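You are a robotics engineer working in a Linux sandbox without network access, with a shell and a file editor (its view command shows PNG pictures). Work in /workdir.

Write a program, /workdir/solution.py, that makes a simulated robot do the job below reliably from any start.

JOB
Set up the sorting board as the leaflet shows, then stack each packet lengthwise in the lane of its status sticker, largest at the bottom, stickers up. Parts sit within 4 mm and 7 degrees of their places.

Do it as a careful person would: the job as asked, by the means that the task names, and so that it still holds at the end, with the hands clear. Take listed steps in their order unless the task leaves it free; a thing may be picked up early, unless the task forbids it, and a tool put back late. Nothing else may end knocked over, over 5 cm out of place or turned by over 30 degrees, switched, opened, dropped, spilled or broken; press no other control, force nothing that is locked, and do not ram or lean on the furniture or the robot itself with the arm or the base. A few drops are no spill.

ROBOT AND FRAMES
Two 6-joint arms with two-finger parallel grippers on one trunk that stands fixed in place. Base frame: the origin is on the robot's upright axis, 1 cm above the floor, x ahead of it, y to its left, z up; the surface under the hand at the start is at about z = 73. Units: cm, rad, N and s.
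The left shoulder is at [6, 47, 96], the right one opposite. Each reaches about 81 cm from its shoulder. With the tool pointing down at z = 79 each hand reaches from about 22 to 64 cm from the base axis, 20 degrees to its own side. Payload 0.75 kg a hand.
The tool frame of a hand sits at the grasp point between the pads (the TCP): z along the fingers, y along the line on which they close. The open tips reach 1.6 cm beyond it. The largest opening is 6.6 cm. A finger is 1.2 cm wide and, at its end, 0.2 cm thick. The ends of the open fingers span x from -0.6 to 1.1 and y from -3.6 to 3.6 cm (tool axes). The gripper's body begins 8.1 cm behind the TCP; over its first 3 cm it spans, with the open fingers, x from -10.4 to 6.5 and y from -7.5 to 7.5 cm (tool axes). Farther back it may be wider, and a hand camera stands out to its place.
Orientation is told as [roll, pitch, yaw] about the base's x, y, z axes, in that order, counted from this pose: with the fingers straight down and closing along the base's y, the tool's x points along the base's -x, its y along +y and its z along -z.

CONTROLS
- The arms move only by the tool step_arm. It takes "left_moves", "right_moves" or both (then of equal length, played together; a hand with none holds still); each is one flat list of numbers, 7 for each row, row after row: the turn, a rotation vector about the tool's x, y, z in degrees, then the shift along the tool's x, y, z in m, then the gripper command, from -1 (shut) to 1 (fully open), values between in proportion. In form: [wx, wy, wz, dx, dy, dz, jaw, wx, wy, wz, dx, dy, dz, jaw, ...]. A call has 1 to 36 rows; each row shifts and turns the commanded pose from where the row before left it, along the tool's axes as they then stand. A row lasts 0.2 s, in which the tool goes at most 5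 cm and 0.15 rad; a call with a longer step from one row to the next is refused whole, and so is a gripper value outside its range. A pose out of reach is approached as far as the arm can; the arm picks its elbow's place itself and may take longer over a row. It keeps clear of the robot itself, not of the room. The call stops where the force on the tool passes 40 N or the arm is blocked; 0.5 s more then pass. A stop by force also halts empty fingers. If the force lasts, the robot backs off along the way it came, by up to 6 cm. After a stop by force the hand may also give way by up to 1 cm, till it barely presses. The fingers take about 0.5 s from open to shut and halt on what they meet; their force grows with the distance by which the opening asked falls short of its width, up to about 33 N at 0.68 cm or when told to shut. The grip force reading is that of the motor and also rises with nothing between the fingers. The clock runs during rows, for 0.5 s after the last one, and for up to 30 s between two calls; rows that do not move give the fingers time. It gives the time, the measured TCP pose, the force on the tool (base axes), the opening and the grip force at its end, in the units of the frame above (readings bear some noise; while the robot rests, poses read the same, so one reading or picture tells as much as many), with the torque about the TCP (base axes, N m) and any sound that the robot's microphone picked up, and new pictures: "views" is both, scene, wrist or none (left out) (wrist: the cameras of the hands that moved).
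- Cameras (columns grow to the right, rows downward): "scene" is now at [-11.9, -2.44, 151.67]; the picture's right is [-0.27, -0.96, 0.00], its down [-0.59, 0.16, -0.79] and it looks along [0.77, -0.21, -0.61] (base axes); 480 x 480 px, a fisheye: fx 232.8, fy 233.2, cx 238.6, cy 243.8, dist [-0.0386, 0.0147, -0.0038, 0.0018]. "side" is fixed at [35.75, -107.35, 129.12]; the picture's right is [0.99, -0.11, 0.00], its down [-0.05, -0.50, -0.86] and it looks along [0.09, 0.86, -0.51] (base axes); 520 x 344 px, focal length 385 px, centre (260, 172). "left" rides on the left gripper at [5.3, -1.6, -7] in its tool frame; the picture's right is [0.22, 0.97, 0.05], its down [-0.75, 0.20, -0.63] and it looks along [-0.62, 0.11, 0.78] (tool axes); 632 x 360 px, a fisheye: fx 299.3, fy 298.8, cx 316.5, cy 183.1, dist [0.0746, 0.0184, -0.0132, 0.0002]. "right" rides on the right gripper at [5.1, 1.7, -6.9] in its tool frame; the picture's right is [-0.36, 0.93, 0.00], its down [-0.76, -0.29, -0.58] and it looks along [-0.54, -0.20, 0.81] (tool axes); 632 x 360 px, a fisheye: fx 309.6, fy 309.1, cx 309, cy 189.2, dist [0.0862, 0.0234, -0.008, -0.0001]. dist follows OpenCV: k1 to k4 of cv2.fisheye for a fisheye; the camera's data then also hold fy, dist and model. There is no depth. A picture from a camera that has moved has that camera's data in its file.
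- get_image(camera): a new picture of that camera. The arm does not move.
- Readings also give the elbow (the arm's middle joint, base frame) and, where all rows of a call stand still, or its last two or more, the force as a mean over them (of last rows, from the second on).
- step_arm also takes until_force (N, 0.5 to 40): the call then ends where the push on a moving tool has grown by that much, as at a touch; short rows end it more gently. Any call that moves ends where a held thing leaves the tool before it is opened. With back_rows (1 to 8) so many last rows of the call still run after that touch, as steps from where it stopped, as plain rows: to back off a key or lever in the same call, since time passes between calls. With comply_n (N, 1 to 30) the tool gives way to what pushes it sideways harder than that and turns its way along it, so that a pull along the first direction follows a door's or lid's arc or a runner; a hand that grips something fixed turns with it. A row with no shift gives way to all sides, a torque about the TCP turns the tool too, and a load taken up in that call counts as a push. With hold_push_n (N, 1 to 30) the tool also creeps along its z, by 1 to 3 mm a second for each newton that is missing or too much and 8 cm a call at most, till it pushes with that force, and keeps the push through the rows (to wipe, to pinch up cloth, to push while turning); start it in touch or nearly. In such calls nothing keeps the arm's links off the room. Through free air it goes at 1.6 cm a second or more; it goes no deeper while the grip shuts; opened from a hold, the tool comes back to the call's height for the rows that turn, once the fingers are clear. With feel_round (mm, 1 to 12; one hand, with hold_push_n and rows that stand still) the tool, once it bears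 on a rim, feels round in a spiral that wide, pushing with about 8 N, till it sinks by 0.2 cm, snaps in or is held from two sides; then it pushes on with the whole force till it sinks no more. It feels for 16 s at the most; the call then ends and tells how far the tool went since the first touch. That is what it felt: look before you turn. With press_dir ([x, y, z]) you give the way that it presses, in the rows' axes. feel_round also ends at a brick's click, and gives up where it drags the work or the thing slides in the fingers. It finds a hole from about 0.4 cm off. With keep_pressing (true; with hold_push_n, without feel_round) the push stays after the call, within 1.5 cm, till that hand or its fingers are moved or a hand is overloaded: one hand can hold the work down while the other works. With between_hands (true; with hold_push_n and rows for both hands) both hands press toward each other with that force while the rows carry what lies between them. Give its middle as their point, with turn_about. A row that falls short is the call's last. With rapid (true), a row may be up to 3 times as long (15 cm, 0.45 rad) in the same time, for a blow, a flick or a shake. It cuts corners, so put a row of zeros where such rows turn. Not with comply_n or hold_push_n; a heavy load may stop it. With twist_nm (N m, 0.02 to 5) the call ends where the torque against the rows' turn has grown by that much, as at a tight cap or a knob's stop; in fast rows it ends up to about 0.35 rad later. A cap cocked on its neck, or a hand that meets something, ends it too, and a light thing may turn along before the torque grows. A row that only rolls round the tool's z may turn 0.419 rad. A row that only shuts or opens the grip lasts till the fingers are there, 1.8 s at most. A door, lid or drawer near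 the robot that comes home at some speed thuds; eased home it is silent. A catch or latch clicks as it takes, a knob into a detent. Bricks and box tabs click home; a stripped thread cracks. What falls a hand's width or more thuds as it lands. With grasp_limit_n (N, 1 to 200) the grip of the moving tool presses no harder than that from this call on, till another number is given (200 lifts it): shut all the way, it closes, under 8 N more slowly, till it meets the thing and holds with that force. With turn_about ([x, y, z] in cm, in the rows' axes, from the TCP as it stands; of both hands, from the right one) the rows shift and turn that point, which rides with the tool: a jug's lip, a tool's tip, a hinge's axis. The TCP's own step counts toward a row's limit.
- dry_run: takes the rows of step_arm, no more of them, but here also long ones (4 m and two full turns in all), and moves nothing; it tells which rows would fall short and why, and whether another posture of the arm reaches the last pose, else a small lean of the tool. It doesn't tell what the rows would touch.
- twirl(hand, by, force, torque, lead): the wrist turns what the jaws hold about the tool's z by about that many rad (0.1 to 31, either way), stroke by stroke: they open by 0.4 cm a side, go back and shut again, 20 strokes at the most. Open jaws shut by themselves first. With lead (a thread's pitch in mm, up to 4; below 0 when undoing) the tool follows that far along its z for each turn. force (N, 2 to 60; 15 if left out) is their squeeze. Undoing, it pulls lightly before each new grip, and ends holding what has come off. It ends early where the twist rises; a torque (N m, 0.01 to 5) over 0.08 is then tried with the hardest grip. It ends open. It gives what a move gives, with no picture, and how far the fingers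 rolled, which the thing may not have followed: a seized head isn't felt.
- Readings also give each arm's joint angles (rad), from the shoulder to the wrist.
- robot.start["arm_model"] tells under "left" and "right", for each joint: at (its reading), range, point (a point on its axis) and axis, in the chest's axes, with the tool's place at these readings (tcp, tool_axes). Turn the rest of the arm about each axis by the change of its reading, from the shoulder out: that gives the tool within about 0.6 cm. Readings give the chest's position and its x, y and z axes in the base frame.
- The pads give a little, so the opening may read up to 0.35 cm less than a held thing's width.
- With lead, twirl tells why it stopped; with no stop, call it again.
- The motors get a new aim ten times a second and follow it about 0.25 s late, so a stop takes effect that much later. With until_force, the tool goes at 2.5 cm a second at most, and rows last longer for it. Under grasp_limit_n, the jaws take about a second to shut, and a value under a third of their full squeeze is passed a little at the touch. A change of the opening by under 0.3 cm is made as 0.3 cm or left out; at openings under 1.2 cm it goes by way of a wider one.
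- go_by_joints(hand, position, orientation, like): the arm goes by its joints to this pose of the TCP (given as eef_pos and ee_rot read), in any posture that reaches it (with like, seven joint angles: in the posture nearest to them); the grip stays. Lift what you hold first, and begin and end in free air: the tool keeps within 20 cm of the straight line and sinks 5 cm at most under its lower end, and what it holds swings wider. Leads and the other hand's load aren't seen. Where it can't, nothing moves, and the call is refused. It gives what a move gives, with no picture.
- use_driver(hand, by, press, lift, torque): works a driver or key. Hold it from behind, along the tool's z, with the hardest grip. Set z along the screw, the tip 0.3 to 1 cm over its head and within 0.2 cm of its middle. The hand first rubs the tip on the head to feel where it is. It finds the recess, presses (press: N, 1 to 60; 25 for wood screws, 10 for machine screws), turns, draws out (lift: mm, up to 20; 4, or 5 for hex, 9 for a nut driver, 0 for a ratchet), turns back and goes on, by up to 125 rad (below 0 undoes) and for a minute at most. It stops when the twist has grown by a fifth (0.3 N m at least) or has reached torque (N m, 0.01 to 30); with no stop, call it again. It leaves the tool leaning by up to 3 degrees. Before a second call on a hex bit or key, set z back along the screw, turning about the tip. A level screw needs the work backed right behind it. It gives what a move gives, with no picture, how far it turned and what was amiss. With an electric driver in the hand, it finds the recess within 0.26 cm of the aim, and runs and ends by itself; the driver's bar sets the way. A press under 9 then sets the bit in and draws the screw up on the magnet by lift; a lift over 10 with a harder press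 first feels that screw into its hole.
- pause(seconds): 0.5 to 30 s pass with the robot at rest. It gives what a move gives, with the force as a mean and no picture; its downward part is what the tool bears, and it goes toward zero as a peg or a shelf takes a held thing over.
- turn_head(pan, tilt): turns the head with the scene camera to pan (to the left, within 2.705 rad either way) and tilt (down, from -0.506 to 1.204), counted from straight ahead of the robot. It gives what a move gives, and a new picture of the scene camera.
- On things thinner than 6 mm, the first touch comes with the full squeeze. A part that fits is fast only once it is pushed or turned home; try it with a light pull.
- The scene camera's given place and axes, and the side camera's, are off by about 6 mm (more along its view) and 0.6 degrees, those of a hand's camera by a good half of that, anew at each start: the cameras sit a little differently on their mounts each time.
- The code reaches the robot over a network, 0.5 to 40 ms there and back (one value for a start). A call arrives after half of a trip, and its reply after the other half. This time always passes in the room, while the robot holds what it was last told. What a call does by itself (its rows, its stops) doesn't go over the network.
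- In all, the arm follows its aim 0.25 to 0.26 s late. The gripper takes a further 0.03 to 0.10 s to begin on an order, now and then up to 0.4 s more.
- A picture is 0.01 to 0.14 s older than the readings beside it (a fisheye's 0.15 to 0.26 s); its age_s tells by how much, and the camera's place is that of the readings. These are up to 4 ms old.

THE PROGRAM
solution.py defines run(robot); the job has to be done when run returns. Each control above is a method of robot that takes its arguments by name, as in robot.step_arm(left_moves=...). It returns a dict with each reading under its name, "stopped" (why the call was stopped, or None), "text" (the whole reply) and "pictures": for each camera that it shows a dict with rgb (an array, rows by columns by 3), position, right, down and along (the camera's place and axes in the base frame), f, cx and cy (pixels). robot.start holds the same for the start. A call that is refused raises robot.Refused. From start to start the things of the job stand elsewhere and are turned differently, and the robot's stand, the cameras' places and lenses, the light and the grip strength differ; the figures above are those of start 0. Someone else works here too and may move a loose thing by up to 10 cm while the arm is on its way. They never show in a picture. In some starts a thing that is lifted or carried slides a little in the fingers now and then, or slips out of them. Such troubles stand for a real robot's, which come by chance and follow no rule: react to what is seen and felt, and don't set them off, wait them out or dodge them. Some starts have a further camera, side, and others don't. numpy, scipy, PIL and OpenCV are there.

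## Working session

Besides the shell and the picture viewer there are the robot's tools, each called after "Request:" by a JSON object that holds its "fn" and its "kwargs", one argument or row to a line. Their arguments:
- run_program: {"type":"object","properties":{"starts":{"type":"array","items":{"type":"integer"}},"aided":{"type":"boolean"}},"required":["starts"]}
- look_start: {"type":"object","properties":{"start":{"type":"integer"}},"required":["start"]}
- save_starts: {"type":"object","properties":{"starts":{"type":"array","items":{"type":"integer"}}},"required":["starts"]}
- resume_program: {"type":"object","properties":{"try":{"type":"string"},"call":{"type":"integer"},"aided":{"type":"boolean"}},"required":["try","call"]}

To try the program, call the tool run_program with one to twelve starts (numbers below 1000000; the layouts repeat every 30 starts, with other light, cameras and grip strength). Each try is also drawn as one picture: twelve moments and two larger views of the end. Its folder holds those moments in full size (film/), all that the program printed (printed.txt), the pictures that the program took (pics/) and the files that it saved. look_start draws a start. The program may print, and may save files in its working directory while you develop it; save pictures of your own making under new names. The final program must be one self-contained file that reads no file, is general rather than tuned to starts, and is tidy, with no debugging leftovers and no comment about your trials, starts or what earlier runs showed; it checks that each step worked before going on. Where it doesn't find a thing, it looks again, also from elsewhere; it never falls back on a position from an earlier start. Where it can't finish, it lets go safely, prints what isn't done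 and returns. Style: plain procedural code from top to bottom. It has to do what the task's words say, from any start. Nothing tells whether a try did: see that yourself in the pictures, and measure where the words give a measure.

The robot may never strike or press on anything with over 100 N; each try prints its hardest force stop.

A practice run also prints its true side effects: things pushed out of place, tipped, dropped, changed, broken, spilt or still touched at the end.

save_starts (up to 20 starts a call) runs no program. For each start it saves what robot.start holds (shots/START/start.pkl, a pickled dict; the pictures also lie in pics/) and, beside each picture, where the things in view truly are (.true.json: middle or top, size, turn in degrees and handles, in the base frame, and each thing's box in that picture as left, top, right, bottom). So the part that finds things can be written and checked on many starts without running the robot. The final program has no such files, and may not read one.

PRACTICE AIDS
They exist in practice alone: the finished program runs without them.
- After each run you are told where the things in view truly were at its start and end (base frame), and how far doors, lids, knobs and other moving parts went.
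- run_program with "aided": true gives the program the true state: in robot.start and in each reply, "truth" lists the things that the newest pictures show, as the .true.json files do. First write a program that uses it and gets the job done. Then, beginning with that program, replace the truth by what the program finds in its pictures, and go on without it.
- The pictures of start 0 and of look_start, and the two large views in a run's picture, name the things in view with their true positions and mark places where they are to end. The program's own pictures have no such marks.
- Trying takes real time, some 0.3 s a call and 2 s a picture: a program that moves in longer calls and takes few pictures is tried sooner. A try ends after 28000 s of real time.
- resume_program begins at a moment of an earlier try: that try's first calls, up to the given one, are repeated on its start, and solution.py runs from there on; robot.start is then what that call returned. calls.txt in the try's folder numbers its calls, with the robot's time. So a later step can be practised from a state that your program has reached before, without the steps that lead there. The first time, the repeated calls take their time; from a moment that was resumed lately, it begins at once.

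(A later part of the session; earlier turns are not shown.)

```bash
cd /workdir && cat src/30_arm.py src/40_motion.py src/70_plan.py
```

```text
# ---------------------------------------------------------------- arm kinematics

HANDS = ("left", "right")
SIDE = {"left": 1, "right": -1}
OTHER = {"left": "right", "right": "left"}
JOINT_AXES = np.array([Z, Y, Y, Z, Y, Z])
LINKS = np.array([[0, 0, 0], [5.955, 0, 30], [0, 0, 20], [0, 0, 10], [0, 0, 10.48], [0, 0, 9.5]])
JOINT_LOW = np.array([-1.7, -1.0, 0.4, -2.0, 0.2, -3.0])
JOINT_HIGH = np.array([1.7, 1.2, 2.7, 2.0, 2.15, 3.0])
JOINT_SPARE = np.array([0.02, 0.025, 0.08, 0.05, 0.05, 0.08])
FINGERS_DOWN = np.diag([-1.0, 1.0, -1.0])
WIDE = 6.6


def shoulder(hand):
    return np.array([6.0, 47.0 * SIDE[hand], 96.0])


def chain(hand, q):
    """Tool pose, and a point and the direction of each joint's axis."""
    place, axes, points, directions = shoulder(hand), np.eye(3), [], []
    for axis, angle, link in zip(JOINT_AXES, q, LINKS):
        points.append(place)
        directions.append(axes @ axis)
        axes = axes @ turn(axis * angle)
        place = place + axes @ link
    return pose(place, axes), np.array(points), np.array(directions)


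def solve(hand, T):
    """Joint angles (elbow up) for one or many tool poses."""
    wrist = T[..., :3, 3] - 19.98 * T[..., :3, 2] - shoulder(hand)
    upper, crank = np.hypot(5.955, 30), np.arctan2(5.955, 30)
    bend = np.arccos(np.clip(((wrist ** 2).sum(-1) - upper ** 2 - 900) / (60 * upper), -1, 0.99))
    waist = np.arctan2(wrist[..., 1], wrist[..., 0])
    lift = (np.arctan2(np.hypot(wrist[..., 0], wrist[..., 1]), wrist[..., 2])
            - np.arctan2(30 * np.sin(bend), upper + 30 * np.cos(bend)) - crank)
    forearm = turns(Z, waist) @ turns(Y, lift + bend + crank)
    M = np.swapaxes(forearm, -1, -2) @ T[..., :3, :3]
    return np.stack([waist, lift, bend + crank, np.arctan2(M[..., 1, 2], M[..., 0, 2]),
                     np.arccos(np.clip(M[..., 2, 2], -1, 1)), np.arctan2(M[..., 2, 1], -M[..., 2, 0])], -1)


def reachable(arm, T, spare=0.0):
    q = solve(arm["hand"], T) - arm["offsets"]
    return ((q > JOINT_LOW + spare * JOINT_SPARE) & (q < JOINT_HIGH - spare * JOINT_SPARE)).all(-1)


def lag(q, direction):
    """Where the joints rest relative to their aims after moving in a direction (0: mid-friction)."""
    elbow, forearm = 30.6 * np.sin(q[1] + 0.196), 30 * np.sin(q[1] + q[2])
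    lever = elbow + 0.55 * forearm
    middle = np.array([0, 0.555 * lever + 4.1, 0.265 * forearm - 0.7, 0, 0, 0])
    friction = np.array([3.5, 0.335 * lever + 8.7, 0.095 * forearm + 4.8, 3.2, 4.0, 3.4])
    return (middle - direction * friction) / 1000


# ---------------------------------------------------------------- the gripper's shape
# Sections of a finger: z, x from and to, y from and to (counted outward from the opening).
FINGER = ((1.6, -0.17, 0.81, 0, 0.22), (-2.6, -1.66, 1.68, 0.41, 2.05), (-3.6, -2.0, 2.45, 0.5, 2.45),
          (-4.4, -2.3, 2.85, 0.58, 2.8), (-5.4, -2.5, 2.8, 0.68, 3.0), (-8.1, -2.0, 2.0, 0.7, 3.3))
TIP, PINCH = np.array([0.32, 0, 1.6]), np.array([0.32, 0, 1.25])


def frustum(a, b, side=1, outward=0.0):
    return np.array([(s[1 + i], side * (outward + s[3 + j]), s[0]) for i in (0, 1) for j in (0, 1) for s in (a, b)])


def finger_pieces(opening, sections=FINGER):
    return np.array([frustum(a, b, side, opening / 2) for a, b in zip(sections, sections[1:]) for side in (1, -1)])


def body_boxes(arm):
    """In the tool's frame: the fingers' rail, the wrist, the bracket, the camera and its stalk."""
    x, y, z = arm["camera"][:3, 3]
    return [block(-2.4, 2.4, -7.5, 7.5, -10.8, -7.5), block(-3.2, 3.2, -3.8, 3.8, -22, -10.8),
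            block(-10.4, -2.4, -2.8, 2.8, -14, -8.3), (arm["camera"] @ pose(-0.8 * Z), np.array([2.2, 1.7, 1.7])),
            block(2, x, y - 0.5, y + 0.5, z - 1.5, z)]


def gripper_pieces(arm, opening):
    return np.concatenate([finger_pieces(opening), [corners(box) for box in body_boxes(arm)]])


def gripper_boxes(arm, opening):
    slices = finger_pieces(opening, list(np.linspace(FINGER[0], FINGER[1], 5)) + list(FINGER[2:]))
    return [block(*np.c_[piece.min(0), piece.max(0)].ravel()) for piece in slices] + body_boxes(arm)


def finger_edges(opening):
    edges = []
    for s in (1, -1):
        y = s * opening / 2
        edges += [line((-0.17, y, 1.6), (-1.8, y + 0.45 * s, -3), -X, 0.2),
                  line((-0.17, y, 1.6), (0.81, y, 1.6), Z, 0.1),
                  line((0.81, y + 0.22 * s, 1.6), (1.54, y + 1.78 * s, -2), s * Y, 0.2)]
    return np.concatenate(edges)


def blank_out(view, pieces, spare):
    """Marks the picture of convex pieces as not to be used."""
    share = np.linspace(0, 1, 5)[:, None, None]
    for piece in pieces:
        points = np.concatenate([piece + share * (piece[np.arange(8) ^ bit] - piece) for bit in (1, 2, 4)])
        cv2.fillConvexPoly(view["free"], cv2.convexHull(project(view, points.reshape(-1, 3)).astype(np.int32)), 0)
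    view["free"] = cv2.erode(view["free"], np.ones((2 * spare + 1,) * 2))


# ---------------------------------------------------------------- moving

HOVER = 6.0


def read_pose(world, hand):
    reading = world["reading"]
    return pose(reading[hand + "_eef_pos"],
                Rotation.from_euler("xyz", reading[hand + "_ee_rot"]).as_matrix() @ FINGERS_DOWN)


def make_arm(world, hand):
    lens = make_view(world["reading"]["pictures"][hand])
    camera = inverse(read_pose(world, hand)) @ lens["T"]
    return {"hand": hand, "offsets": np.zeros(6), "mounted": camera, "camera": camera, "lens": lens,
            "aim": read_pose(world, hand), "aim_known": False, "jaw": WIDE, "held": None, "grip": None, "width": 0,
            "white": np.ones(3), "miss": np.zeros(6)}


def partner(world, arm):
    return world["arms"][OTHER[arm["hand"]]]


def joints(world, arm):
    return solve(arm["hand"], read_pose(world, arm["hand"])) + arm["offsets"]


def tool(world, arm):
    return chain(arm["hand"], joints(world, arm))[0]


def opening(world, arm):
    return world["reading"][arm["hand"] + "_opening"]


def is_borne(world, arm):
    """Whether something pushes the hand up by more than the joints' friction can explain."""
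    return world["reading"][arm["hand"] + "_wrist_force"][2] > 7.5


def reset_aim(world, arm):
    """In free air: gives the arm a known commanded pose, where it stands."""
    q = joints(world, arm) - arm["offsets"]
    aim = chain(arm["hand"], q - lag(q, 0))[0]
    angles = Rotation.from_matrix(aim[:3, :3] @ FINGERS_DOWN).as_euler("xyz")
    try:
        world["reading"] = world["robot"].go_by_joints(
            hand=arm["hand"], position=aim[:3, 3].tolist(), orientation=angles.tolist(),
            like=list(world["reading"][arm["hand"] + "_joint angles"]))
    except world["robot"].Refused:
        return
    arm.update(aim=aim, aim_known=not world["reading"]["stopped"])


def play(world, arm, aims, rest=0, **options):
    """Sends commanded poses as rows, which count in tenths of a millimetre. Tells whether they ran to their end."""
    hand, jaw, rows = arm["hand"], float(np.clip(2 * arm["jaw"] / WIDE - 1, -1, 1)), []
    for aim in aims:
        first, whole = arm["aim"], twist_between(arm["aim"], aim)
        count = int(max(np.linalg.norm(whole[:3]) / 4.8, np.linalg.norm(whole[3:]) / 0.145)) + 1
        for i in range(1, count + 1):
            step = inverse(arm["aim"]) @ twisted(first, whole * i / count)
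            degrees, shift = np.round(turn_of(step) / DEG, 2), np.round(step[:3, 3], 2)
            rows.append([*degrees.tolist(), *(shift / 100).tolist(), jaw])
            arm["aim"] = arm["aim"] @ pose(shift, turn(degrees * DEG))
    rows += [[0, 0, 0, 0, 0, 0, jaw]] * rest
    for i in range(0, len(rows), 36):
        world["reading"] = world["robot"].step_arm(**{hand + "_moves": sum(rows[i:i + 36], [])}, **options)
        if world["reading"]["stopped"]:
            arm["aim"], arm["aim_known"] = read_pose(world, hand), False
            return False
    return True


def follow(world, arm, path, free=True):
    """Moves through true joint angles, aiming ahead of each joint by its friction. Tells whether it got there.

    In free air, what each joint then misses corrects the next moves.
    """
    before, aims, direction = joints(world, arm) - arm["offsets"], [], np.zeros(6)
    standing = solve(arm["hand"], arm["aim"]) - before
    for q in np.array(path) - arm["offsets"]:
        moving = np.abs(q - before) > 0.0008
        direction = np.where(moving, np.sign(q - before), direction)
        lead = -lag(q, direction) - arm["miss"]
        if not aims and len(path) > 1:
            aims.append(before + 0.2 * standing + 0.8 * lead)
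        aims.append(q + lead)
        before = np.where(moving, q, before)
    if not play(world, arm, [chain(arm["hand"], q)[0] for q in aims], 1):
        return False
    if free:
        if is_borne(world, arm) and tool(world, arm)[2, 3] > chain(arm["hand"], path[-1])[0][2, 3] + 0.3:
            return False
        arm["miss"] += 0.3 * np.abs(direction) * np.clip(joints(world, arm) - path[-1], -0.012, 0.012)
    return True


def straight(arm, first, last, step):
    whole = twist_between(first, last)
    count = int(max(np.linalg.norm(whole[:3]), 20 * np.linalg.norm(whole[3:])) / step) + 1
    path = solve(arm["hand"], np.array([twisted(first, whole * (i + 1) / count) for i in range(count)]))
    return list(np.clip(path, JOINT_LOW - 0.08 + arm["offsets"], JOINT_HIGH + 0.015 + arm["offsets"]))


def glide(world, arm, goals, step, free=True):
    """Moves in straight lines through tool poses, in rows of about that length."""
    stops = [tool(world, arm), *goals]
    return follow(world, arm, [q for a, b in zip(stops, goals) for q in straight(arm, a, b, step)], free)


def settle(world, arm, goal, points, tolerance, tries=6):
    """Nudges the joints until points of the tool lie within a tolerance (x, y, z) of their goal.

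    The tolerance widens with each try. The shoulder, which sticks most, rests unless it is needed.
    """
    for attempt in range(tries + 1):
        q = joints(world, arm)
        T, pivots, axes = chain(arm["hand"], q)
        error = (apply(goal, points) - apply(T, points)) / tolerance
        if np.abs(error).max() < 1 + 0.04 * attempt ** 2 or attempt == tries:
            return np.abs(error).max() < 2.5
        rate = (np.cross(axes[:, None], apply(T, points) - pivots[:, None]) / tolerance).reshape(6, -1)
        for _ in range(2):
            nudge = np.linalg.solve(rate @ rate.T + np.eye(6) / 0.012 ** 2, rate @ error.ravel())
            rate[1] *= abs(nudge[1]) > 0.0025
        if not follow(world, arm, [q + nudge]):
            return False


def set_jaws(world, arm, width, **options):
    arm["jaw"] = width
    return play(world, arm, [], 2, **options)


def load_pieces(world, arm, width):
    """The gripper with what it holds, in the tool's frame."""
    boxes = placed(arm["held"]["boxes"], arm["grip"], world["scale"]) if arm["held"] else []
    return np.concatenate([gripper_pieces(arm, width)] + [corners(b)[None] for b in boxes])


def link_boxes(hand, q):
    """The upper arm and the forearm."""
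    points, boxes = chain(hand, q)[1], []
    for a, b in ((points[1], points[2]), (points[2], points[4])):
        along, across = unit(b - a), unit(np.cross(Z, points[4] - points[1]))
        boxes.append((pose((a + b) / 2, np.c_[along, across, np.cross(along, across)]), np.array([38.0, 10, 10])))
    return boxes


def arm_boxes(world, arm):
    """The room that an arm takes, with its load."""
    load = placed(arm["held"]["boxes"], arm["grip"], world["scale"]) if arm["held"] else []
    return (placed(gripper_boxes(arm, opening(world, arm)) + load, tool(world, arm), 1)
            + link_boxes(arm["hand"], joints(world, arm)))


def room_for(world, arm, postures, width):
    """For each posture, the least gap between the hand and anything else, or between the two arms."""
    hand, other = arm["hand"], arm_boxes(world, partner(world, arm))
    poses = np.array([chain(hand, q)[0] for q in postures])
    forearms = np.array([corners(link_boxes(hand, q)[1]) for q in postures])
    return np.minimum(clearances(load_pieces(world, arm, width), poses, obstacles(world, arm["held"]) + other),
                      gaps(forearms, other).min(1))


def kit_boxes(world, without=None):
    boxes = placed(BOARD_BOXES, world["board"], world["scale"]) + world["leaflet"]
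    for part in world["parts"]:
        if part is not without and part["T"] is not None:
            boxes += placed(part["boxes"], part["T"], world["scale"])
    return boxes


def table_height(world):
    return world["board"][2, 3] - PLATE * world["scale"]


def obstacles(world, without=None):
    """The kit, the signs' racks, the table and the robot's own platform."""
    clutter = 0 if world["surveyed"] else 8
    return (kit_boxes(world, without) + world["racks"]
            + [block(10, 120, -120, 120, 60, table_height(world) + clutter), block(-30, 17, -62, 62, 70, 85)])


def route(world, arm, goal):
    """A path in the joints to the goal, raised no more than it needs to be, and whether it keeps clear."""
    hand, first, last = arm["hand"], joints(world, arm), solve(arm["hand"], goal)
    options = []
    for rise, fold in ((0, 0), (0.05, 0), (0.1, 0), (0.16, 0), (0.25, 0), (0.35, 0.15), (0.55, 0.3), (0.8, 0.6)):
        stops = [first, last]
        if rise:
            stops[1:1] = [q + [0, -rise, fold, 0, min(rise - fold, 2.05 - q[4]), 0] for q in stops]
        path = [first]
        for a, b in zip(stops, stops[1:]):
            poses = [chain(hand, a + (b - a) * s)[0] for s in np.linspace(0, 1, 5)]
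            steps = np.array([twist_between(A, B) for A, B in zip(poses, poses[1:])])
            count = int(np.maximum(np.linalg.norm(steps[:, :3], axis=1) / 2.2,
                                   np.linalg.norm(steps[:, 3:], axis=1) / 0.09).sum()) + 2
            path += [a + (b - a) * s * s * (3 - 2 * s) for s in np.arange(1, count + 1) / count]
        clear = room_for(world, arm, path, max(opening(world, arm), arm["jaw"]))
        options.append((clear.min(), -rise, path[1:]))
        if clear.min() > min(1.8, clear[0] - 0.15, clear[-1] - 0.15):
            return path[1:], True
    room, _, path = max(options, key=lambda option: option[:2])
    return path, room > 1


def travel(world, arm, goal):
    if not arm["aim_known"]:
        reset_aim(world, arm)
    return follow(world, arm, route(world, arm, goal)[0])


def park(world, arm):
    goal = pose((32, 62 * SIDE[arm["hand"]], 104), FINGERS_DOWN)
    if np.linalg.norm(tool(world, arm)[:3, 3] - goal[:3, 3]) > 5:
        travel(world, arm, goal)


# ---------------------------------------------------------------- planning grasps
# A hold is one arm's grasp of a part at one place: "grasp" is the tool's pose in the part's frame,
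# "tool" its pose in the room (rolled off the grasp where reach demands it), "cost" its risk.

REGRASP_COST, PASSING_COST, DETOUR_COST = 2.5, 4.0, 12.0
STRAIGHT_ELBOW = 0.2


def list_grasps(world, part, T):
    """The pinches on the sides of the part that face upward in this pose: poses, widths, bites and costs."""
    first, last = placed([part["boxes"][0], part["boxes"][-1]], pose(), world["scale"])
    grasps = []
    for inward, (closing, (B, size)) in itertools.product((X, Y, Z, -X, -Y, -Z), ((X, first), (Y, first), (Z, last))):
        along, width, thickness = np.cross(closing, inward), size @ closing, abs(size @ inward)
        if T[2, :3] @ inward > -0.4 or inward @ closing or width > WIDE - 0.35 or (closing[1] and inward[2]):
            continue
        span, bites = abs(size @ along) / 2 - 1.0, [bite for bite in (1.0, 1.5, 2.0) if bite < thickness - 0.9]
        if part["kind"] == "divider" and closing[2]:
            bites = [0.85]
        for lean, offset, bite, flip in itertools.product(np.arange(-60, 61, 7.5) * DEG, np.linspace(-span, span, 9),
                                                          bites or [thickness - 0.06], (1, -1)):
            ahead = np.cos(lean) * inward + np.sin(lean) * along
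            axes = np.array([flip * (np.cos(lean) * along - np.sin(lean) * inward), flip * closing, ahead]).T
            corner = 0.5 * abs(np.sin(lean)) * (bite < 1)
            tip = B[:3, 3] + offset * along + (bite - corner - thickness / 2) * inward
            cost = (0.03 * offset ** 2 + 0.3 * (offset / span) ** 2 + 0.6 * (2 - bite) ** 2 + 0.7 * lean ** 2
                    + 3 * corner + 0.2 / (WIDE - width) ** 2)
            grasps.append((pose(tip - axes @ TIP, axes), width, bite, cost))
    return [np.array(column) for column in zip(*grasps)]


def jaw_gap(width, roll=0.0):
    """The least opening with which the fingers pass down or up beside a part."""
    return min(width + (0.7 if width > 1 else 1.2) + 2.2 * abs(roll), WIDE)


def pose_costs(arm, tools, widths, boxes, roll=0.0):
    """The risk of working at each tool pose: infinite out of reach or without room."""
    costs = np.full(len(tools), np.inf)
    spare = -0.5 if arm["held"] else 0.7
    usable = reachable(arm, tools, spare) & (tools[:, 2, 2] < -0.4 - 0.1 * spare)
    usable[usable] = reachable(arm, shifted(tools[usable], HOVER * Z), -0.5)
    for width in np.unique(widths[usable]):
        some = usable & (widths == width)
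        room = clearances(gripper_pieces(arm, jaw_gap(width, roll)), tools[some], boxes)
        costs[some] = np.where(room > -0.2 + 0.15 * spare, 3 * np.exp(-room / 0.3) + 0.5 * np.exp(-room), np.inf)
        costs[some] += 0.15 * sum(~reachable(arm, tools[some], margin) for margin in (1.2, 2, 3))
        costs[some] += 0.15 / (solve(arm["hand"], tools[some])[:, 2] - STRAIGHT_ELBOW) ** 2
    return costs


def rolled(world, part, T, grasps, roll, taking):
    """Tool poses that lean off these grasps: round the pinch for taking, round the part's lower edge for leaving."""
    if not taking:
        return T @ about(np.sign(roll) * part["size"][0] * world["scale"] / 2 * X, turn(roll * Y)) @ grasps
    pinches = T @ grasps @ pose(PINCH)
    axes = pinches[:, :3, 0] if part["kind"] == "sign" else unit(np.cross(Z, pinches[:, :3, 1]))
    tilts = Rotation.from_rotvec(roll * axes).as_matrix()
    return pose(pinches[:, :3, 3], tilts @ pinches[:, :3, :3]) @ pose(-PINCH)


def list_holds(world, part, T, grasps, taking):
    """For each arm and grasp, the best hold for taking the part from a pose or for leaving it there."""
    poses, widths, bites, own_costs = grasps
    boxes, holds = obstacles(world, part), {}
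    usual = {"packet": 9, "sign": 12, "divider": 12}[part["kind"]] * DEG * (1 if taking else 0.6)
    rolls = np.array(sorted(range(-8, 9), key=abs)) * usual / 3
    for arm in world["arms"].values():
        body = np.array([corners(box) for box in body_boxes(arm)])
        room = clearances(body, poses, placed(part["boxes"], pose(), world["scale"]))
        best = np.where((room > 0.8) | (arm["held"] is part), np.inf, -1)
        for roll in rolls if taking or part["kind"] == "packet" else rolls[:1]:
            risk = abs(roll / usual) ** 1.7 + 0.5 * bool(roll)
            index = np.flatnonzero((best > risk) & (abs(roll) * widths / 2 < bites - 0.35))
            if not len(index):
                break
            tools = rolled(world, part, T, poses[index], roll, taking)
            for i, tool_pose, cost in zip(index, tools, pose_costs(arm, tools, widths[index], boxes, roll) + risk):
                if cost < best[i]:
                    best[i] = cost
                    holds[arm["hand"], i] = {"hand": arm["hand"], "grasp": poses[i], "width": widths[i], "roll": roll,
                                             "bite": bites[i], "tool": tool_pose, "cost": cost + own_costs[i] / 2}
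    return holds
```

```bash
cd /workdir && cat src/62_leaflet.py src/64_stock.py src/66_watch.py; cat src/60_find.py
```

```text
# ---------------------------------------------------------------- the leaflet
# Its frame lies in the middle of its lower edge, with x up the sheet and z out of it. The plan
# is its dark picture of the finished board from above.

LEAFLET_SIZE, LEAFLET_LEAN = (28.3, 39.8), 30 * DEG
PLAN_MIDDLE, PLAN_SIZE, PLAN_LANES = np.array([6.0, -14.3, 0]), (3.95, 8.55), (2.95, 0.95, -1.05, -3.05)
LEAFLET_BOXES = [block(0, LEAFLET_SIZE[0], -LEAFLET_SIZE[1] / 2, LEAFLET_SIZE[1] / 2, -12, 0.2)]


def leaflet_edges():
    sheet = np.concatenate(outline(LEAFLET_SIZE[0] / 2, -LEAFLET_SIZE[1] / 2, LEAFLET_SIZE[1] / 2, 0, 1))[::3]
    plan = np.concatenate(outline(PLAN_SIZE[0] / 2, -PLAN_SIZE[1] / 2, PLAN_SIZE[1] / 2, 0, -1))
    sheet[:, 0] += LEAFLET_SIZE[0] / 2
    plan[:, :3] += PLAN_MIDDLE
    return np.r_[sheet, plan]


def leaflet_behind(board):
    return board @ pose((12, 0, 0.5 - PLATE), turn((LEAFLET_LEAN - np.pi / 2) * Y))


def fit_leaflet(world, views):
    """Fits the leaflet, which leans somewhere behind the board."""
    sheet, edges = leaflet_behind(world["board"]), leaflet_edges()
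    points = apply(sheet, edges[:, :3])
    views = sorted(views, key=lambda view: -unit(view["T"][:3, 3] - points) @ sheet[:3, 2]
                   @ in_sight(view, project(view, points)))[:8]
    modes = np.diag([1.0, 1.5, 0.1, 0, 0.01, 0.06, 0.04])
    return max((fit_edges(views, edges, sheet @ pose(y * Y), 1.05, modes) for y in range(-12, 13, 3)),
               key=lambda fit: fit["support"])


def read_leaflet(world, views):
    """Finds the leaflet and reads the order of the lanes from its plan. Tells whether that was clear."""
    fit, votes = fit_leaflet(world, views), np.zeros((len(LANES), len(COLOURS)))
    patch = np.array([(x, y, 0) for x in np.linspace(-0.9, 0, 7) for y in np.linspace(-0.45, 0.45, 9)])
    spots = apply(fit["T"], fit["scale"] * np.array([PLAN_MIDDLE + y * Y + patch for y in PLAN_LANES]))
    for view in views:
        if unit(view["T"][:3, 3] - spots[0, 0]) @ fit["T"][:3, 2] > 0.45:
            seen = np.where(in_sight(view, project(view, spots)), sample(view["paint"], project(view, spots), 0), PLAIN)
            votes += (seen[..., None] == np.arange(len(COLOURS))).mean(1)
            votes[:, 0] += 0.2 * (seen == BROWN).mean(1)
    orders = sorted(itertools.permutations(range(len(COLOURS))), key=lambda order: -np.prod(votes[range(4), order] + 0.1))
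    best, second = (np.prod(votes[range(4), order] + 0.1) for order in orders[:2])
    if fit["support"] < 0.4 or best < 10 * second:
        return False
    world.update(order=[COLOURS[i] for i in orders[0]], leaflet=placed(LEAFLET_BOXES, fit["T"], fit["scale"]))
    return True


# ---------------------------------------------------------------- taking stock

RACK_BOXES = [block(-3, 3, -6.5, 6.5, -RACK_PLATE, 0), block(-1.9, 1.9, -4.6, 4.6, 0, 1.0)]


def table_evidence(world, views):
    middle, height = world["board"][:3, 3], table_height(world)
    return gather_evidence(views, (middle[0] - 35, middle[1] - 58, height), (middle[0] + 28, middle[1] + 58, height + 6.7))


def take_stock(world):
    """Calibrates, reads the leaflet and finds the parts. Tells whether the work can begin."""
    views = get_bearings(world)
    if not views:
        return False
    views += survey_table(world)
    if not read_leaflet(world, views):
        return False
    evidence = table_evidence(world, views)
    for part in world["parts"]:
        fit = find_part(world, views, evidence, part)
        if fit and fit["score"] > 0.25:
            part["T"] = fit["T"]
    world["surveyed"] = True
    note_table(world)
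    assign_seats(world)
    return True


def note_table(world):
    """The table spans at least the things that stand on it, and each sign stands on a rack."""
    feet = np.concatenate([corners(box) for box in kit_boxes(world) if box is not world["leaflet"][0]])
    world["table"] = cv2.convexHull(feet[:, :2].astype(np.float32))
    for part in world["parts"]:
        if part["kind"] == "sign" and part["T"] is not None and part["T"][2, 2] > 0.9:
            world["racks"] += placed(RACK_BOXES, part["T"], world["scale"])


def assign_seats(world):
    """Gives each part its pose on the board and its step: dividers, signs, then packets by size."""
    scale, lengthwise, stacks = world["scale"], turn(-np.pi / 2 * Z), dict.fromkeys(COLOURS, 0.0)
    dividers = [part for part in world["parts"] if part["kind"] == "divider"]
    for part, y in zip(sorted(dividers, key=lambda part: 0 if part["T"] is None else -part["T"][1, 3]), SLOTS):
        part.update(seat=pose(scale * y * Y, lengthwise), step=0)
    for colour, y in zip(world["order"], LANES):
        for part in [part for part in world["parts"] if part["colour"] == colour]:
            if part["kind"] == "sign":
                part.update(seat=pose(scale * (POCKET_X * X + y * Y)), step=1)
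            else:
                part.update(seat=pose(scale * (y * Y + stacks[colour] * Z), lengthwise),
                            step=2 + list(PACKETS).index(part["name"].split()[0]))
                stacks[colour] += part["size"][2]


def ways_round(part, T):
    """Signs and dividers may sit either way round."""
    return [T] if part["kind"] == "packet" else [T, T @ HALF_TURN]


def middle_of(world, part):
    return apply(part["T"], part["size"][2] * world["scale"] / 2 * Z)


def is_near_seat(world, part, distance, angle=5.5 * DEG):
    if part["T"] is None:
        return False
    middle = pose(part["size"][2] * world["scale"] / 2 * Z)
    twists = [twist_between(way @ middle, part["T"] @ middle) for way in ways_round(part, world["board"] @ part["seat"])]
    return any(np.linalg.norm(t[:3] * [1, 1, 0.6]) < distance and np.linalg.norm(t[3:]) < angle for t in twists)


def is_seated(world, part):
    """A part that was accepted counts as seated until it is clearly out of place."""
    return is_near_seat(world, part, 0.35 if part["accepted"] else 0.22)


# ---------------------------------------------------------------- keeping track of the parts

GOOD_FIT, SURE_FIT = 0.25, 0.33
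LYING_STILL, DISTURBED = np.diag([0.2, 0.2, 0.06, 0.005, 0.005, 0.03]), np.diag([0.6, 0.6, 0.5, 0.08, 0.08, 0.1])


def make_way(world, arm):
    park(world, partner(world, arm))


def go_to_see(world, arm, part, T):
    """Brings a free hand's camera to where it measures the part in this pose best. Tells whether it could."""
    other = partner(world, arm)
    boxes = screens(world, part, T) + placed(gripper_boxes(other, opening(world, other)), tool(world, other), 1)

    def worth(place):
        view = imagined_view(arm, place)
        _, points, _, normal, _ = edges_in_view(view, part["edges"][::2], T, world["scale"], part["opaque"], boxes)
        motion = np.einsum("nmk,nk->nm", flow(view, points, T[:3, 3], np.diag([0.1] * 3 + [0.02] * 3 + [0])), normal)
        broadside = abs(unit(view["T"][:3, 3] - T[:3, 3]) @ T[:3, 0])
        return np.linalg.slogdet(motion.T @ motion + np.eye(7))[1] + 20 * min(broadside, 0.6)

    poses = viewpoints(world, arm, T[None, :3, 3], (18, 42), 100, 55)
    lowered = placed(arm_boxes(world, other), pose(-HOVER * Z), 1)
    poses, arm["jaw"] = poses[clearances(gripper_pieces(arm, WIDE), poses, lowered) > 3.5], WIDE
    for place in sorted(poses, key=worth, reverse=True)[:8]:
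        if route(world, arm, place)[1]:
            return travel(world, arm, place)
    return False


def confirm(world, views, part, modes=LYING_STILL, least=GOOD_FIT, any_way=False):
    """Measures a part about the pose where it is thought to be. Tells whether it is there."""
    fit = (fit_any_way if any_way else fit_part)(world, views, part, part["T"], modes)
    if fit["score"] > least:
        part["T"] = fit["T"]
    return fit["score"] > least


def lying_on(world, part, T):
    """The other parts that are in or over the room which a part takes in this pose, the highest first."""
    points = np.concatenate([corners(box) for box in placed(part["boxes"], T, world["scale"])])
    core = apply(T, (CORNERS * np.maximum(part["size"] - 0.8, 0.1) + part["size"] * Z / 2) * world["scale"])
    rooms = np.array([core + lift * Z for lift in (0.4, 2.5, 5, 7.5)])
    others = [other for other in world["parts"] if other is not part and other["T"] is not None
              and middle_of(world, other)[2] > points[:, 2].min()
              and gaps(rooms, placed(other["boxes"], other["T"], world["scale"])).min() < 0]
    return sorted(others, key=lambda other: -middle_of(world, other)[2])


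def review(world, views, part):
    """Measures a part again in views that must show it. It is lost if they don't, unless it bears another."""
    covered = any(middle_of(world, other)[2] > middle_of(world, part)[2] + 2
                  for other in lying_on(world, part, part["T"]))
    if not (confirm(world, views, part) or covered or confirm(world, views, part, DISTURBED, SURE_FIT)):
        part["T"], part["lost_at"] = None, part["T"][:3, 3]


def find_lost(world, views, low, high):
    """Looks for the lost parts in a region, standing on the table or lying in any way."""
    lost = [part for part in world["parts"] if part["T"] is None]
    if not lost:
        return
    evidence = gather_evidence(views, (*low[:2], table_height(world)), (*high[:2], table_height(world) + 15))
    for part in lost:
        fits = [(fit["rank"] - 0.4 * least, fit["T"]) for fit, least in
                ((find_part(world, views, evidence, part), GOOD_FIT),
                 (find_part(world, views, evidence, part, True), SURE_FIT)) if fit and fit["score"] > least]
        part["T"] = max(fits, key=lambda fit: fit[0], default=(0, None))[1]


def look_over(world, spots, most):
    """Surveys spots with the hand on their side, checks the parts among them and looks for the lost ones."""
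    views, world["surveyed"] = [], False
    for hand, arm in world["arms"].items():
        own = spots[:, 1] * SIDE[hand] > -4
        if own.mean() > 0.3:
            make_way(world, arm)
            arm["jaw"] = WIDE
            views += survey(world, arm, spots[own | (own.mean() > 0.7)], 4, most)
    world["surveyed"] = True
    known = [part for part in world["parts"] if part["T"] is not None]
    for part in sorted(known, key=lambda part: -middle_of(world, part)[2]):
        if np.linalg.norm((spots - middle_of(world, part))[:, :2], axis=1).min() < 2.5:
            review(world, views, part)
    find_lost(world, views, spots.min(0) - 7, spots.max(0) + 7)


def look_around(world, place):
    steps = range(-12, 13, 3)
    look_over(world, np.array([(place[0] + x, place[1] + y, table_height(world) + 3) for x in steps for y in steps]), 6)


def search(world, part):
    """Looks for a lost part near where it was, then over the whole table."""
    if part["lost_at"] is not None:
        look_around(world, part["lost_at"])
    for side in (1, -1):
        if part["T"] is None:
            look_over(world, table_spots(world)[table_spots(world)[:, 1] * side > -3], 12)


# ---------------------------------------------------------------- finding parts

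CELL = 0.5
# A paint, a range of its hue in degrees, and the least depth of colour in that range.
HUES = ((BROWN, -85, -36, 0.17), (0, -108, -81, 0.26), (0, -108, -73.5, 0.52), (0, -108, -66, 0.9),
        (1, 100, 181, 0.28), (2, -178, -112, 0.26), (3, -30, 35, 0.33), (3, -40, 0, 0.44), (3, -49, 0, 0.58))


def paints(rgb, white):
    """The paint of each pixel, by its hue: an index into COLOURS, PLAIN or BROWN."""
    r, g, b = np.moveaxis(np.log(cv2.GaussianBlur(rgb, (0, 0), 0.8) * (white.mean() / white) + 8), -1, 0)
    hue, depth = np.arctan2(b - g, r - g) / DEG, np.hypot(r - g, b - g)
    out = np.full(hue.shape, PLAIN, np.uint8)
    for paint, low, high, least in HUES:
        out[(hue > low) & (hue < high) & (depth > least)] = paint
    return out


def gather_evidence(views, low, high):
    """For each cell of a block of space: the share of views that show each paint there, and the
    strength and doubled direction of the level edges on which the views agree."""
    x, y, levels = (np.arange(a, b, CELL) for a, b in zip(low, high))
    floor = np.stack(np.meshgrid(x, y, [0.0], indexing="ij"), -1)[:, :, 0]
    fine = (3 * len(y), 3 * len(x))
    votes = np.zeros((len(levels), len(x), len(y), 8), np.float32)
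    relief = np.zeros((len(levels),) + fine[::-1], np.float32)
    for view in views:
        grey = np.log(view["rgb"].mean(2, np.float32) + 15)
        detail = np.tanh((cv2.GaussianBlur(grey, (0, 0), 0.8) - cv2.GaussianBlur(grey, (0, 0), 2.5)) / 0.05)
        for i, z in enumerate(levels):
            ray = view["T"][:3, 3] - floor - z * Z
            pixels = project(view, floor + z * Z).astype(np.float32)
            weight = np.float32(in_sight(view, pixels) * np.clip(unit(ray)[..., 2] - 0.45, 0, 0.35))
            votes[i] += np.eye(8, dtype=np.float32)[cv2.remap(view["paint"], pixels, None, 0)] * weight[..., None]
            relief[i] += (cv2.remap(detail, cv2.resize(pixels, fine), None, cv2.INTER_LINEAR)
                          * cv2.resize(cv2.erode(weight, None), fine))
    for i in range(len(levels)):
        total = votes[i].sum(-1) + 0.1
        votes[i] /= total[..., None]
        dx, dy = np.gradient(cv2.GaussianBlur(relief[i] / cv2.resize(total + 0.3, fine), (0, 0), 0.7))
        tensor = cv2.GaussianBlur(np.dstack([dy * dy - dx * dx, -2 * dx * dy, dx * dx + dy * dy]), (0, 0), 1.5)
        votes[i, ..., 6:] = (tensor[..., :2] / (tensor[..., 2:] + 0.08 ** 2))[1::3, 1::3]
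    return {"low": np.array(low), "cells": np.ascontiguousarray(votes.transpose(1, 2, 0, 3))}


def likeness(evidence, part, axes, places):
    """How well the evidence agrees with the part in each of many poses."""
    cells, edges, skin = evidence["cells"], part["edges"][::len(part["edges"]) // 70], part["skin"]

    def cells_of(rows, origins=places):
        spots = np.tensordot(axes, rows[:, :3] * evidence["scale"], (2, 1)) + (origins - evidence["low"])[..., None]
        return np.ravel_multi_index(np.moveaxis((spots / CELL + 0.5).astype(int), 1, 0), cells.shape[:3], "clip")

    index, (u, v) = 8 * cells_of(edges), np.moveaxis(np.tensordot(axes[:, :2], edges[:, 3:6], (2, 1)), 1, 0)
    score = (cells.take(index + 6) * (u * u - v * v) + cells.take(index + 7) * 2 * u * v).mean(1)
    score -= 0.5 * ~evidence["open"].take(cells_of(part["size"] * [Z / 2], places + CELL * Z)[:, 0])
    if not part["colour"]:
        return score
    upward = np.maximum(axes[:, 2] @ skin[:, 3:6].T, part["kind"] == "sign")
    weight = skin[:, 7] * np.maximum(upward + 0.4 * (skin[:, 7] > 0), 0)
    agreement = (cells.take(8 * cells_of(skin) + skin[:, 6].astype(int)) * weight).sum(1)
    return 0.6 * score + agreement / np.maximum(weight, 0).sum(1)


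def resting(world, part, axes):
    """How high the part's origin lies above its lowest corner, for one or many orientations."""
    points = np.concatenate([corners(box) for box in part["boxes"]]) * world["scale"]
    return -(axes[..., 2, :] @ points.T).min(-1)


def guess_poses(world, evidence, part, rests, rough):
    """Likely poses, best first: on the table, or (rough) also tilted and on top of other things."""
    random, cells, count = world["random"], evidence["cells"], 4000 if part["colour"] and not rough else 20000
    skin = part["skin"]
    rows = skin[(skin[:, 7] > 0) & (skin[:, 6] != PLAIN)] if part["colour"] else part["edges"]
    floor = table_height(world) + RACK_PLATE * (part["kind"] == "sign") / 2
    axes = Rotation.from_euler("z", random.uniform(-np.pi, np.pi, count)).as_matrix() @ random.choice(rests, count)
    tilts = random.normal(size=(count, 3)) * [1, 1, 0] * rough * random.choice([0, 0.2, 0.5], (count, 1))
    axes = Rotation.from_rotvec(tilts).as_matrix() @ axes
    upward = axes[:, 2] @ rows[:, 3:6].T * (part["kind"] == "packet")
    anchor = rows[(upward + 0.3 * random.random(upward.shape)).argmax(1)]
    lever = np.einsum("nij,nj->ni", axes, anchor[:, :3] * world["scale"])
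    channel = anchor[:, 6].astype(int) if part["colour"] else np.full(count, 6)
    places = np.zeros((count, 3))
    for c in np.unique(channel):
        chance = (evidence["open"] * (cells[..., c] if c < 6 else np.linalg.norm(cells[..., 6:], axis=-1)) ** 4).ravel()
        picks = np.searchsorted(np.cumsum(chance, dtype=float)[:-1], random.random((channel == c).sum()) * chance.sum())
        places[channel == c] = evidence["low"] + CELL * np.transpose(np.unravel_index(picks, cells.shape[:3]))
    places -= lever
    for stride, keep in ((1.0, 60), (0.7, 40), (0.5, 30), (0.3, 20), (0.2, 20), (0, 12)):
        lowest = floor + resting(world, part, axes)
        places[:, 2] = np.maximum(places[:, 2], lowest) if rough else lowest
        score = likeness(evidence, part, axes, places)
        best = distinct_best(score, np.c_[places, axes[..., 1] * (part["kind"] == "packet"), 2 * axes[..., 2]], 1.3, keep)
        if not stride:
            return [(score[i], pose(places[i], axes[i])) for i in best]
        noise = random.normal(size=(len(best), 40, 6)) * stride * [1, 1, rough, 0.15 * rough, 0.15 * rough, 0.15]
        noise[:, 0] = 0
        places = np.repeat(places[best], 40, 0) + noise[..., :3].reshape(-1, 3)
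        axes = Rotation.from_rotvec(noise[..., 3:].reshape(-1, 3)).as_matrix() @ np.repeat(axes[best], 40, 0)


def paint_match(world, views, part, T, others):
    """The share of the part's visible skin that shows the right paint."""
    skin, right, seen = part["skin"][part["skin"][:, 7] > 0], 0, 1e-6
    points = apply(T, skin[:, :3] * world["scale"])
    for view in views:
        pixels, eye = project(view, points), view["T"][:3, 3]
        facing = (unit(eye - points) * (skin[:, 3:6] @ T[:3, :3].T)).sum(1)
        weight = skin[:, 7] * np.maximum(facing - 0.1, 0) * in_sight(view, pixels) * ~hidden(eye, points, others)
        right += weight @ (sample(view["paint"], pixels, cv2.INTER_NEAREST) == skin[:, 6])
        seen += weight.sum()
    return right / seen


def stray_print(world, views, part, T):
    """The share of a sign's print that, in this pose, lies on the blank strip at its foot."""
    y, z = np.meshgrid(np.arange(-2.6, 2.7, 0.15), np.arange(0.5, 5.4, 0.15))
    stray, total = 0.0, 1.0
    for view in views:
        facing = unit(view["T"][:3, 3] - T[:3, 3]) @ T[:3, 0]
        face = np.dstack([0 * y + np.sign(facing) * SIGN_SIZE[0] / 2, y, z])
        pixels = project(view, apply(T, face * world["scale"]))
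        painted = in_sight(view, pixels) & (sample(view["paint"], pixels, 0) == COLOURS.index(part["colour"]))
        seen = cv2.erode(cv2.dilate(np.uint8(painted), np.ones((5, 5))), np.ones((9, 9)))
        strokes = cv2.morphologyEx(np.log(sample(view["rgb"], pixels).mean(2) + 10), cv2.MORPH_BLACKHAT, np.ones((7, 7)))
        ink = np.clip(strokes - 0.04, 0, 0.1) * seen * max(abs(facing) - 0.25, 0)
        stray, total = stray + ink[z < 1.9].sum(), total + ink.sum()
    return stray / total


def best_views(world, views, part, T, others, count=6):
    def worth(view):
        _, points, _, _, _ = edges_in_view(view, part["edges"][::5], T, world["scale"], part["opaque"], others)
        return len(points) / np.linalg.norm(view["T"][:3, 3] - T[:3, 3]) ** 1.5

    return sorted(views, key=worth, reverse=True)[:count]


def screens(world, part, T):
    """The opaque boxes that may hide some of a part in this pose."""
    boxes = placed(BOARD_BOXES[:-1], world["board"], world["scale"])
    for other in world["parts"]:
        if other is not part and other["T"] is not None:
            boxes += placed(other["opaque"], other["T"], world["scale"])
    near = gaps(apply(T, CORNERS * 2 * part["size"])[None], boxes)[0] < 12
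    return [box for box, keep in zip(boxes, near) if keep]


def fit_part(world, views, part, T, modes):
    """Fits a part's edges about a pose. "score" tells how well edges and paints agree; "rank" counts print too."""
    others = screens(world, part, T)
    views = best_views(world, views, part, T, others)
    fit = fit_edges(views, part["edges"], T, world["scale"], modes, part["opaque"], others)
    fit["paint"] = paint_match(world, views, part, fit["T"], others) if part["colour"] else 0.85
    fit["score"] = fit["support"] * max(fit["paint"], fit["support"] - 0.1) * (fit["count"] > 25)
    fit["rank"] = fit["score"] * (1 - stray_print(world, views, part, fit["T"]) if part["kind"] == "sign" else 1)
    return fit


def fit_any_way(world, views, part, T, modes):
    """Like fit_part, for a part that may be turned so that its outline looks much the same."""
    ways = [T, T @ HALF_TURN]
    if part["kind"] == "sign":
        ways = [T @ about(part["size"][2] * world["scale"] / 2 * Z, turn(k * np.pi / 2 * X)) for k in range(4)]
    return max((fit_part(world, views, part, way, modes) for way in ways), key=lambda fit: fit["rank"])


def is_vacant(world, part, T, slack):
    """Whether the part in this pose cuts no deeper than that into anything but a pocket."""
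    core = apply(T, (CORNERS * [1, 0.85, 1] + Z / 2) * part["size"] * world["scale"])
    return gaps(core[None], kit_boxes(world, part)[len(LANES):]).min() > -slack


def mark_open(world, evidence):
    """Notes which cells lie off all the things that are known."""
    shape = evidence["cells"].shape[:3]
    evidence.update(scale=world["scale"], open=np.ones(shape, bool))
    for box in kit_boxes(world):
        span = (corners((box[0], box[1] + 1.2)) - evidence["low"]) / CELL
        window = tuple(slice(*np.clip([int(a), int(b) + 2], 0, n)) for a, b, n in zip(span.min(0), span.max(0), shape))
        spots = evidence["low"] + CELL * np.moveaxis(np.mgrid[window], 0, -1)
        evidence["open"][window] &= (np.abs(apply(inverse(box[0]), spots)) > box[1] / 2 + [0.6, 0.6, 0.3]).any(-1)


def find_part(world, views, evidence, part, fallen=False):
    """The best fit of a part in the evidence, or None."""
    mark_open(world, evidence)
    guesses = guess_poses(world, evidence, part, part["rests"] if fallen else part["rests"][:1], fallen)
    guesses = [guess for guess in guesses if is_vacant(world, part, guess[1], 1.2)]
    tilt = 0.08 if fallen else 0.004
    modes = np.diag([0.3, 0.3, 0.2 + tilt, tilt, tilt, 0.07])
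    fits = [fit_part(world, views, part, T, modes)
            for score, T in guesses[:4 + 2 * fallen] if score > max(0.2, 0.75 * guesses[0][0])]
    if fallen:
        fits = [fit_any_way(world, views, part, fit["T"], modes) for fit in fits]
    fits = [fit for fit in fits if fit["paint"] > 0.3 and is_vacant(world, part, fit["T"], 0.45)]
    return max(fits, key=lambda fit: fit["rank"], default=None)
```

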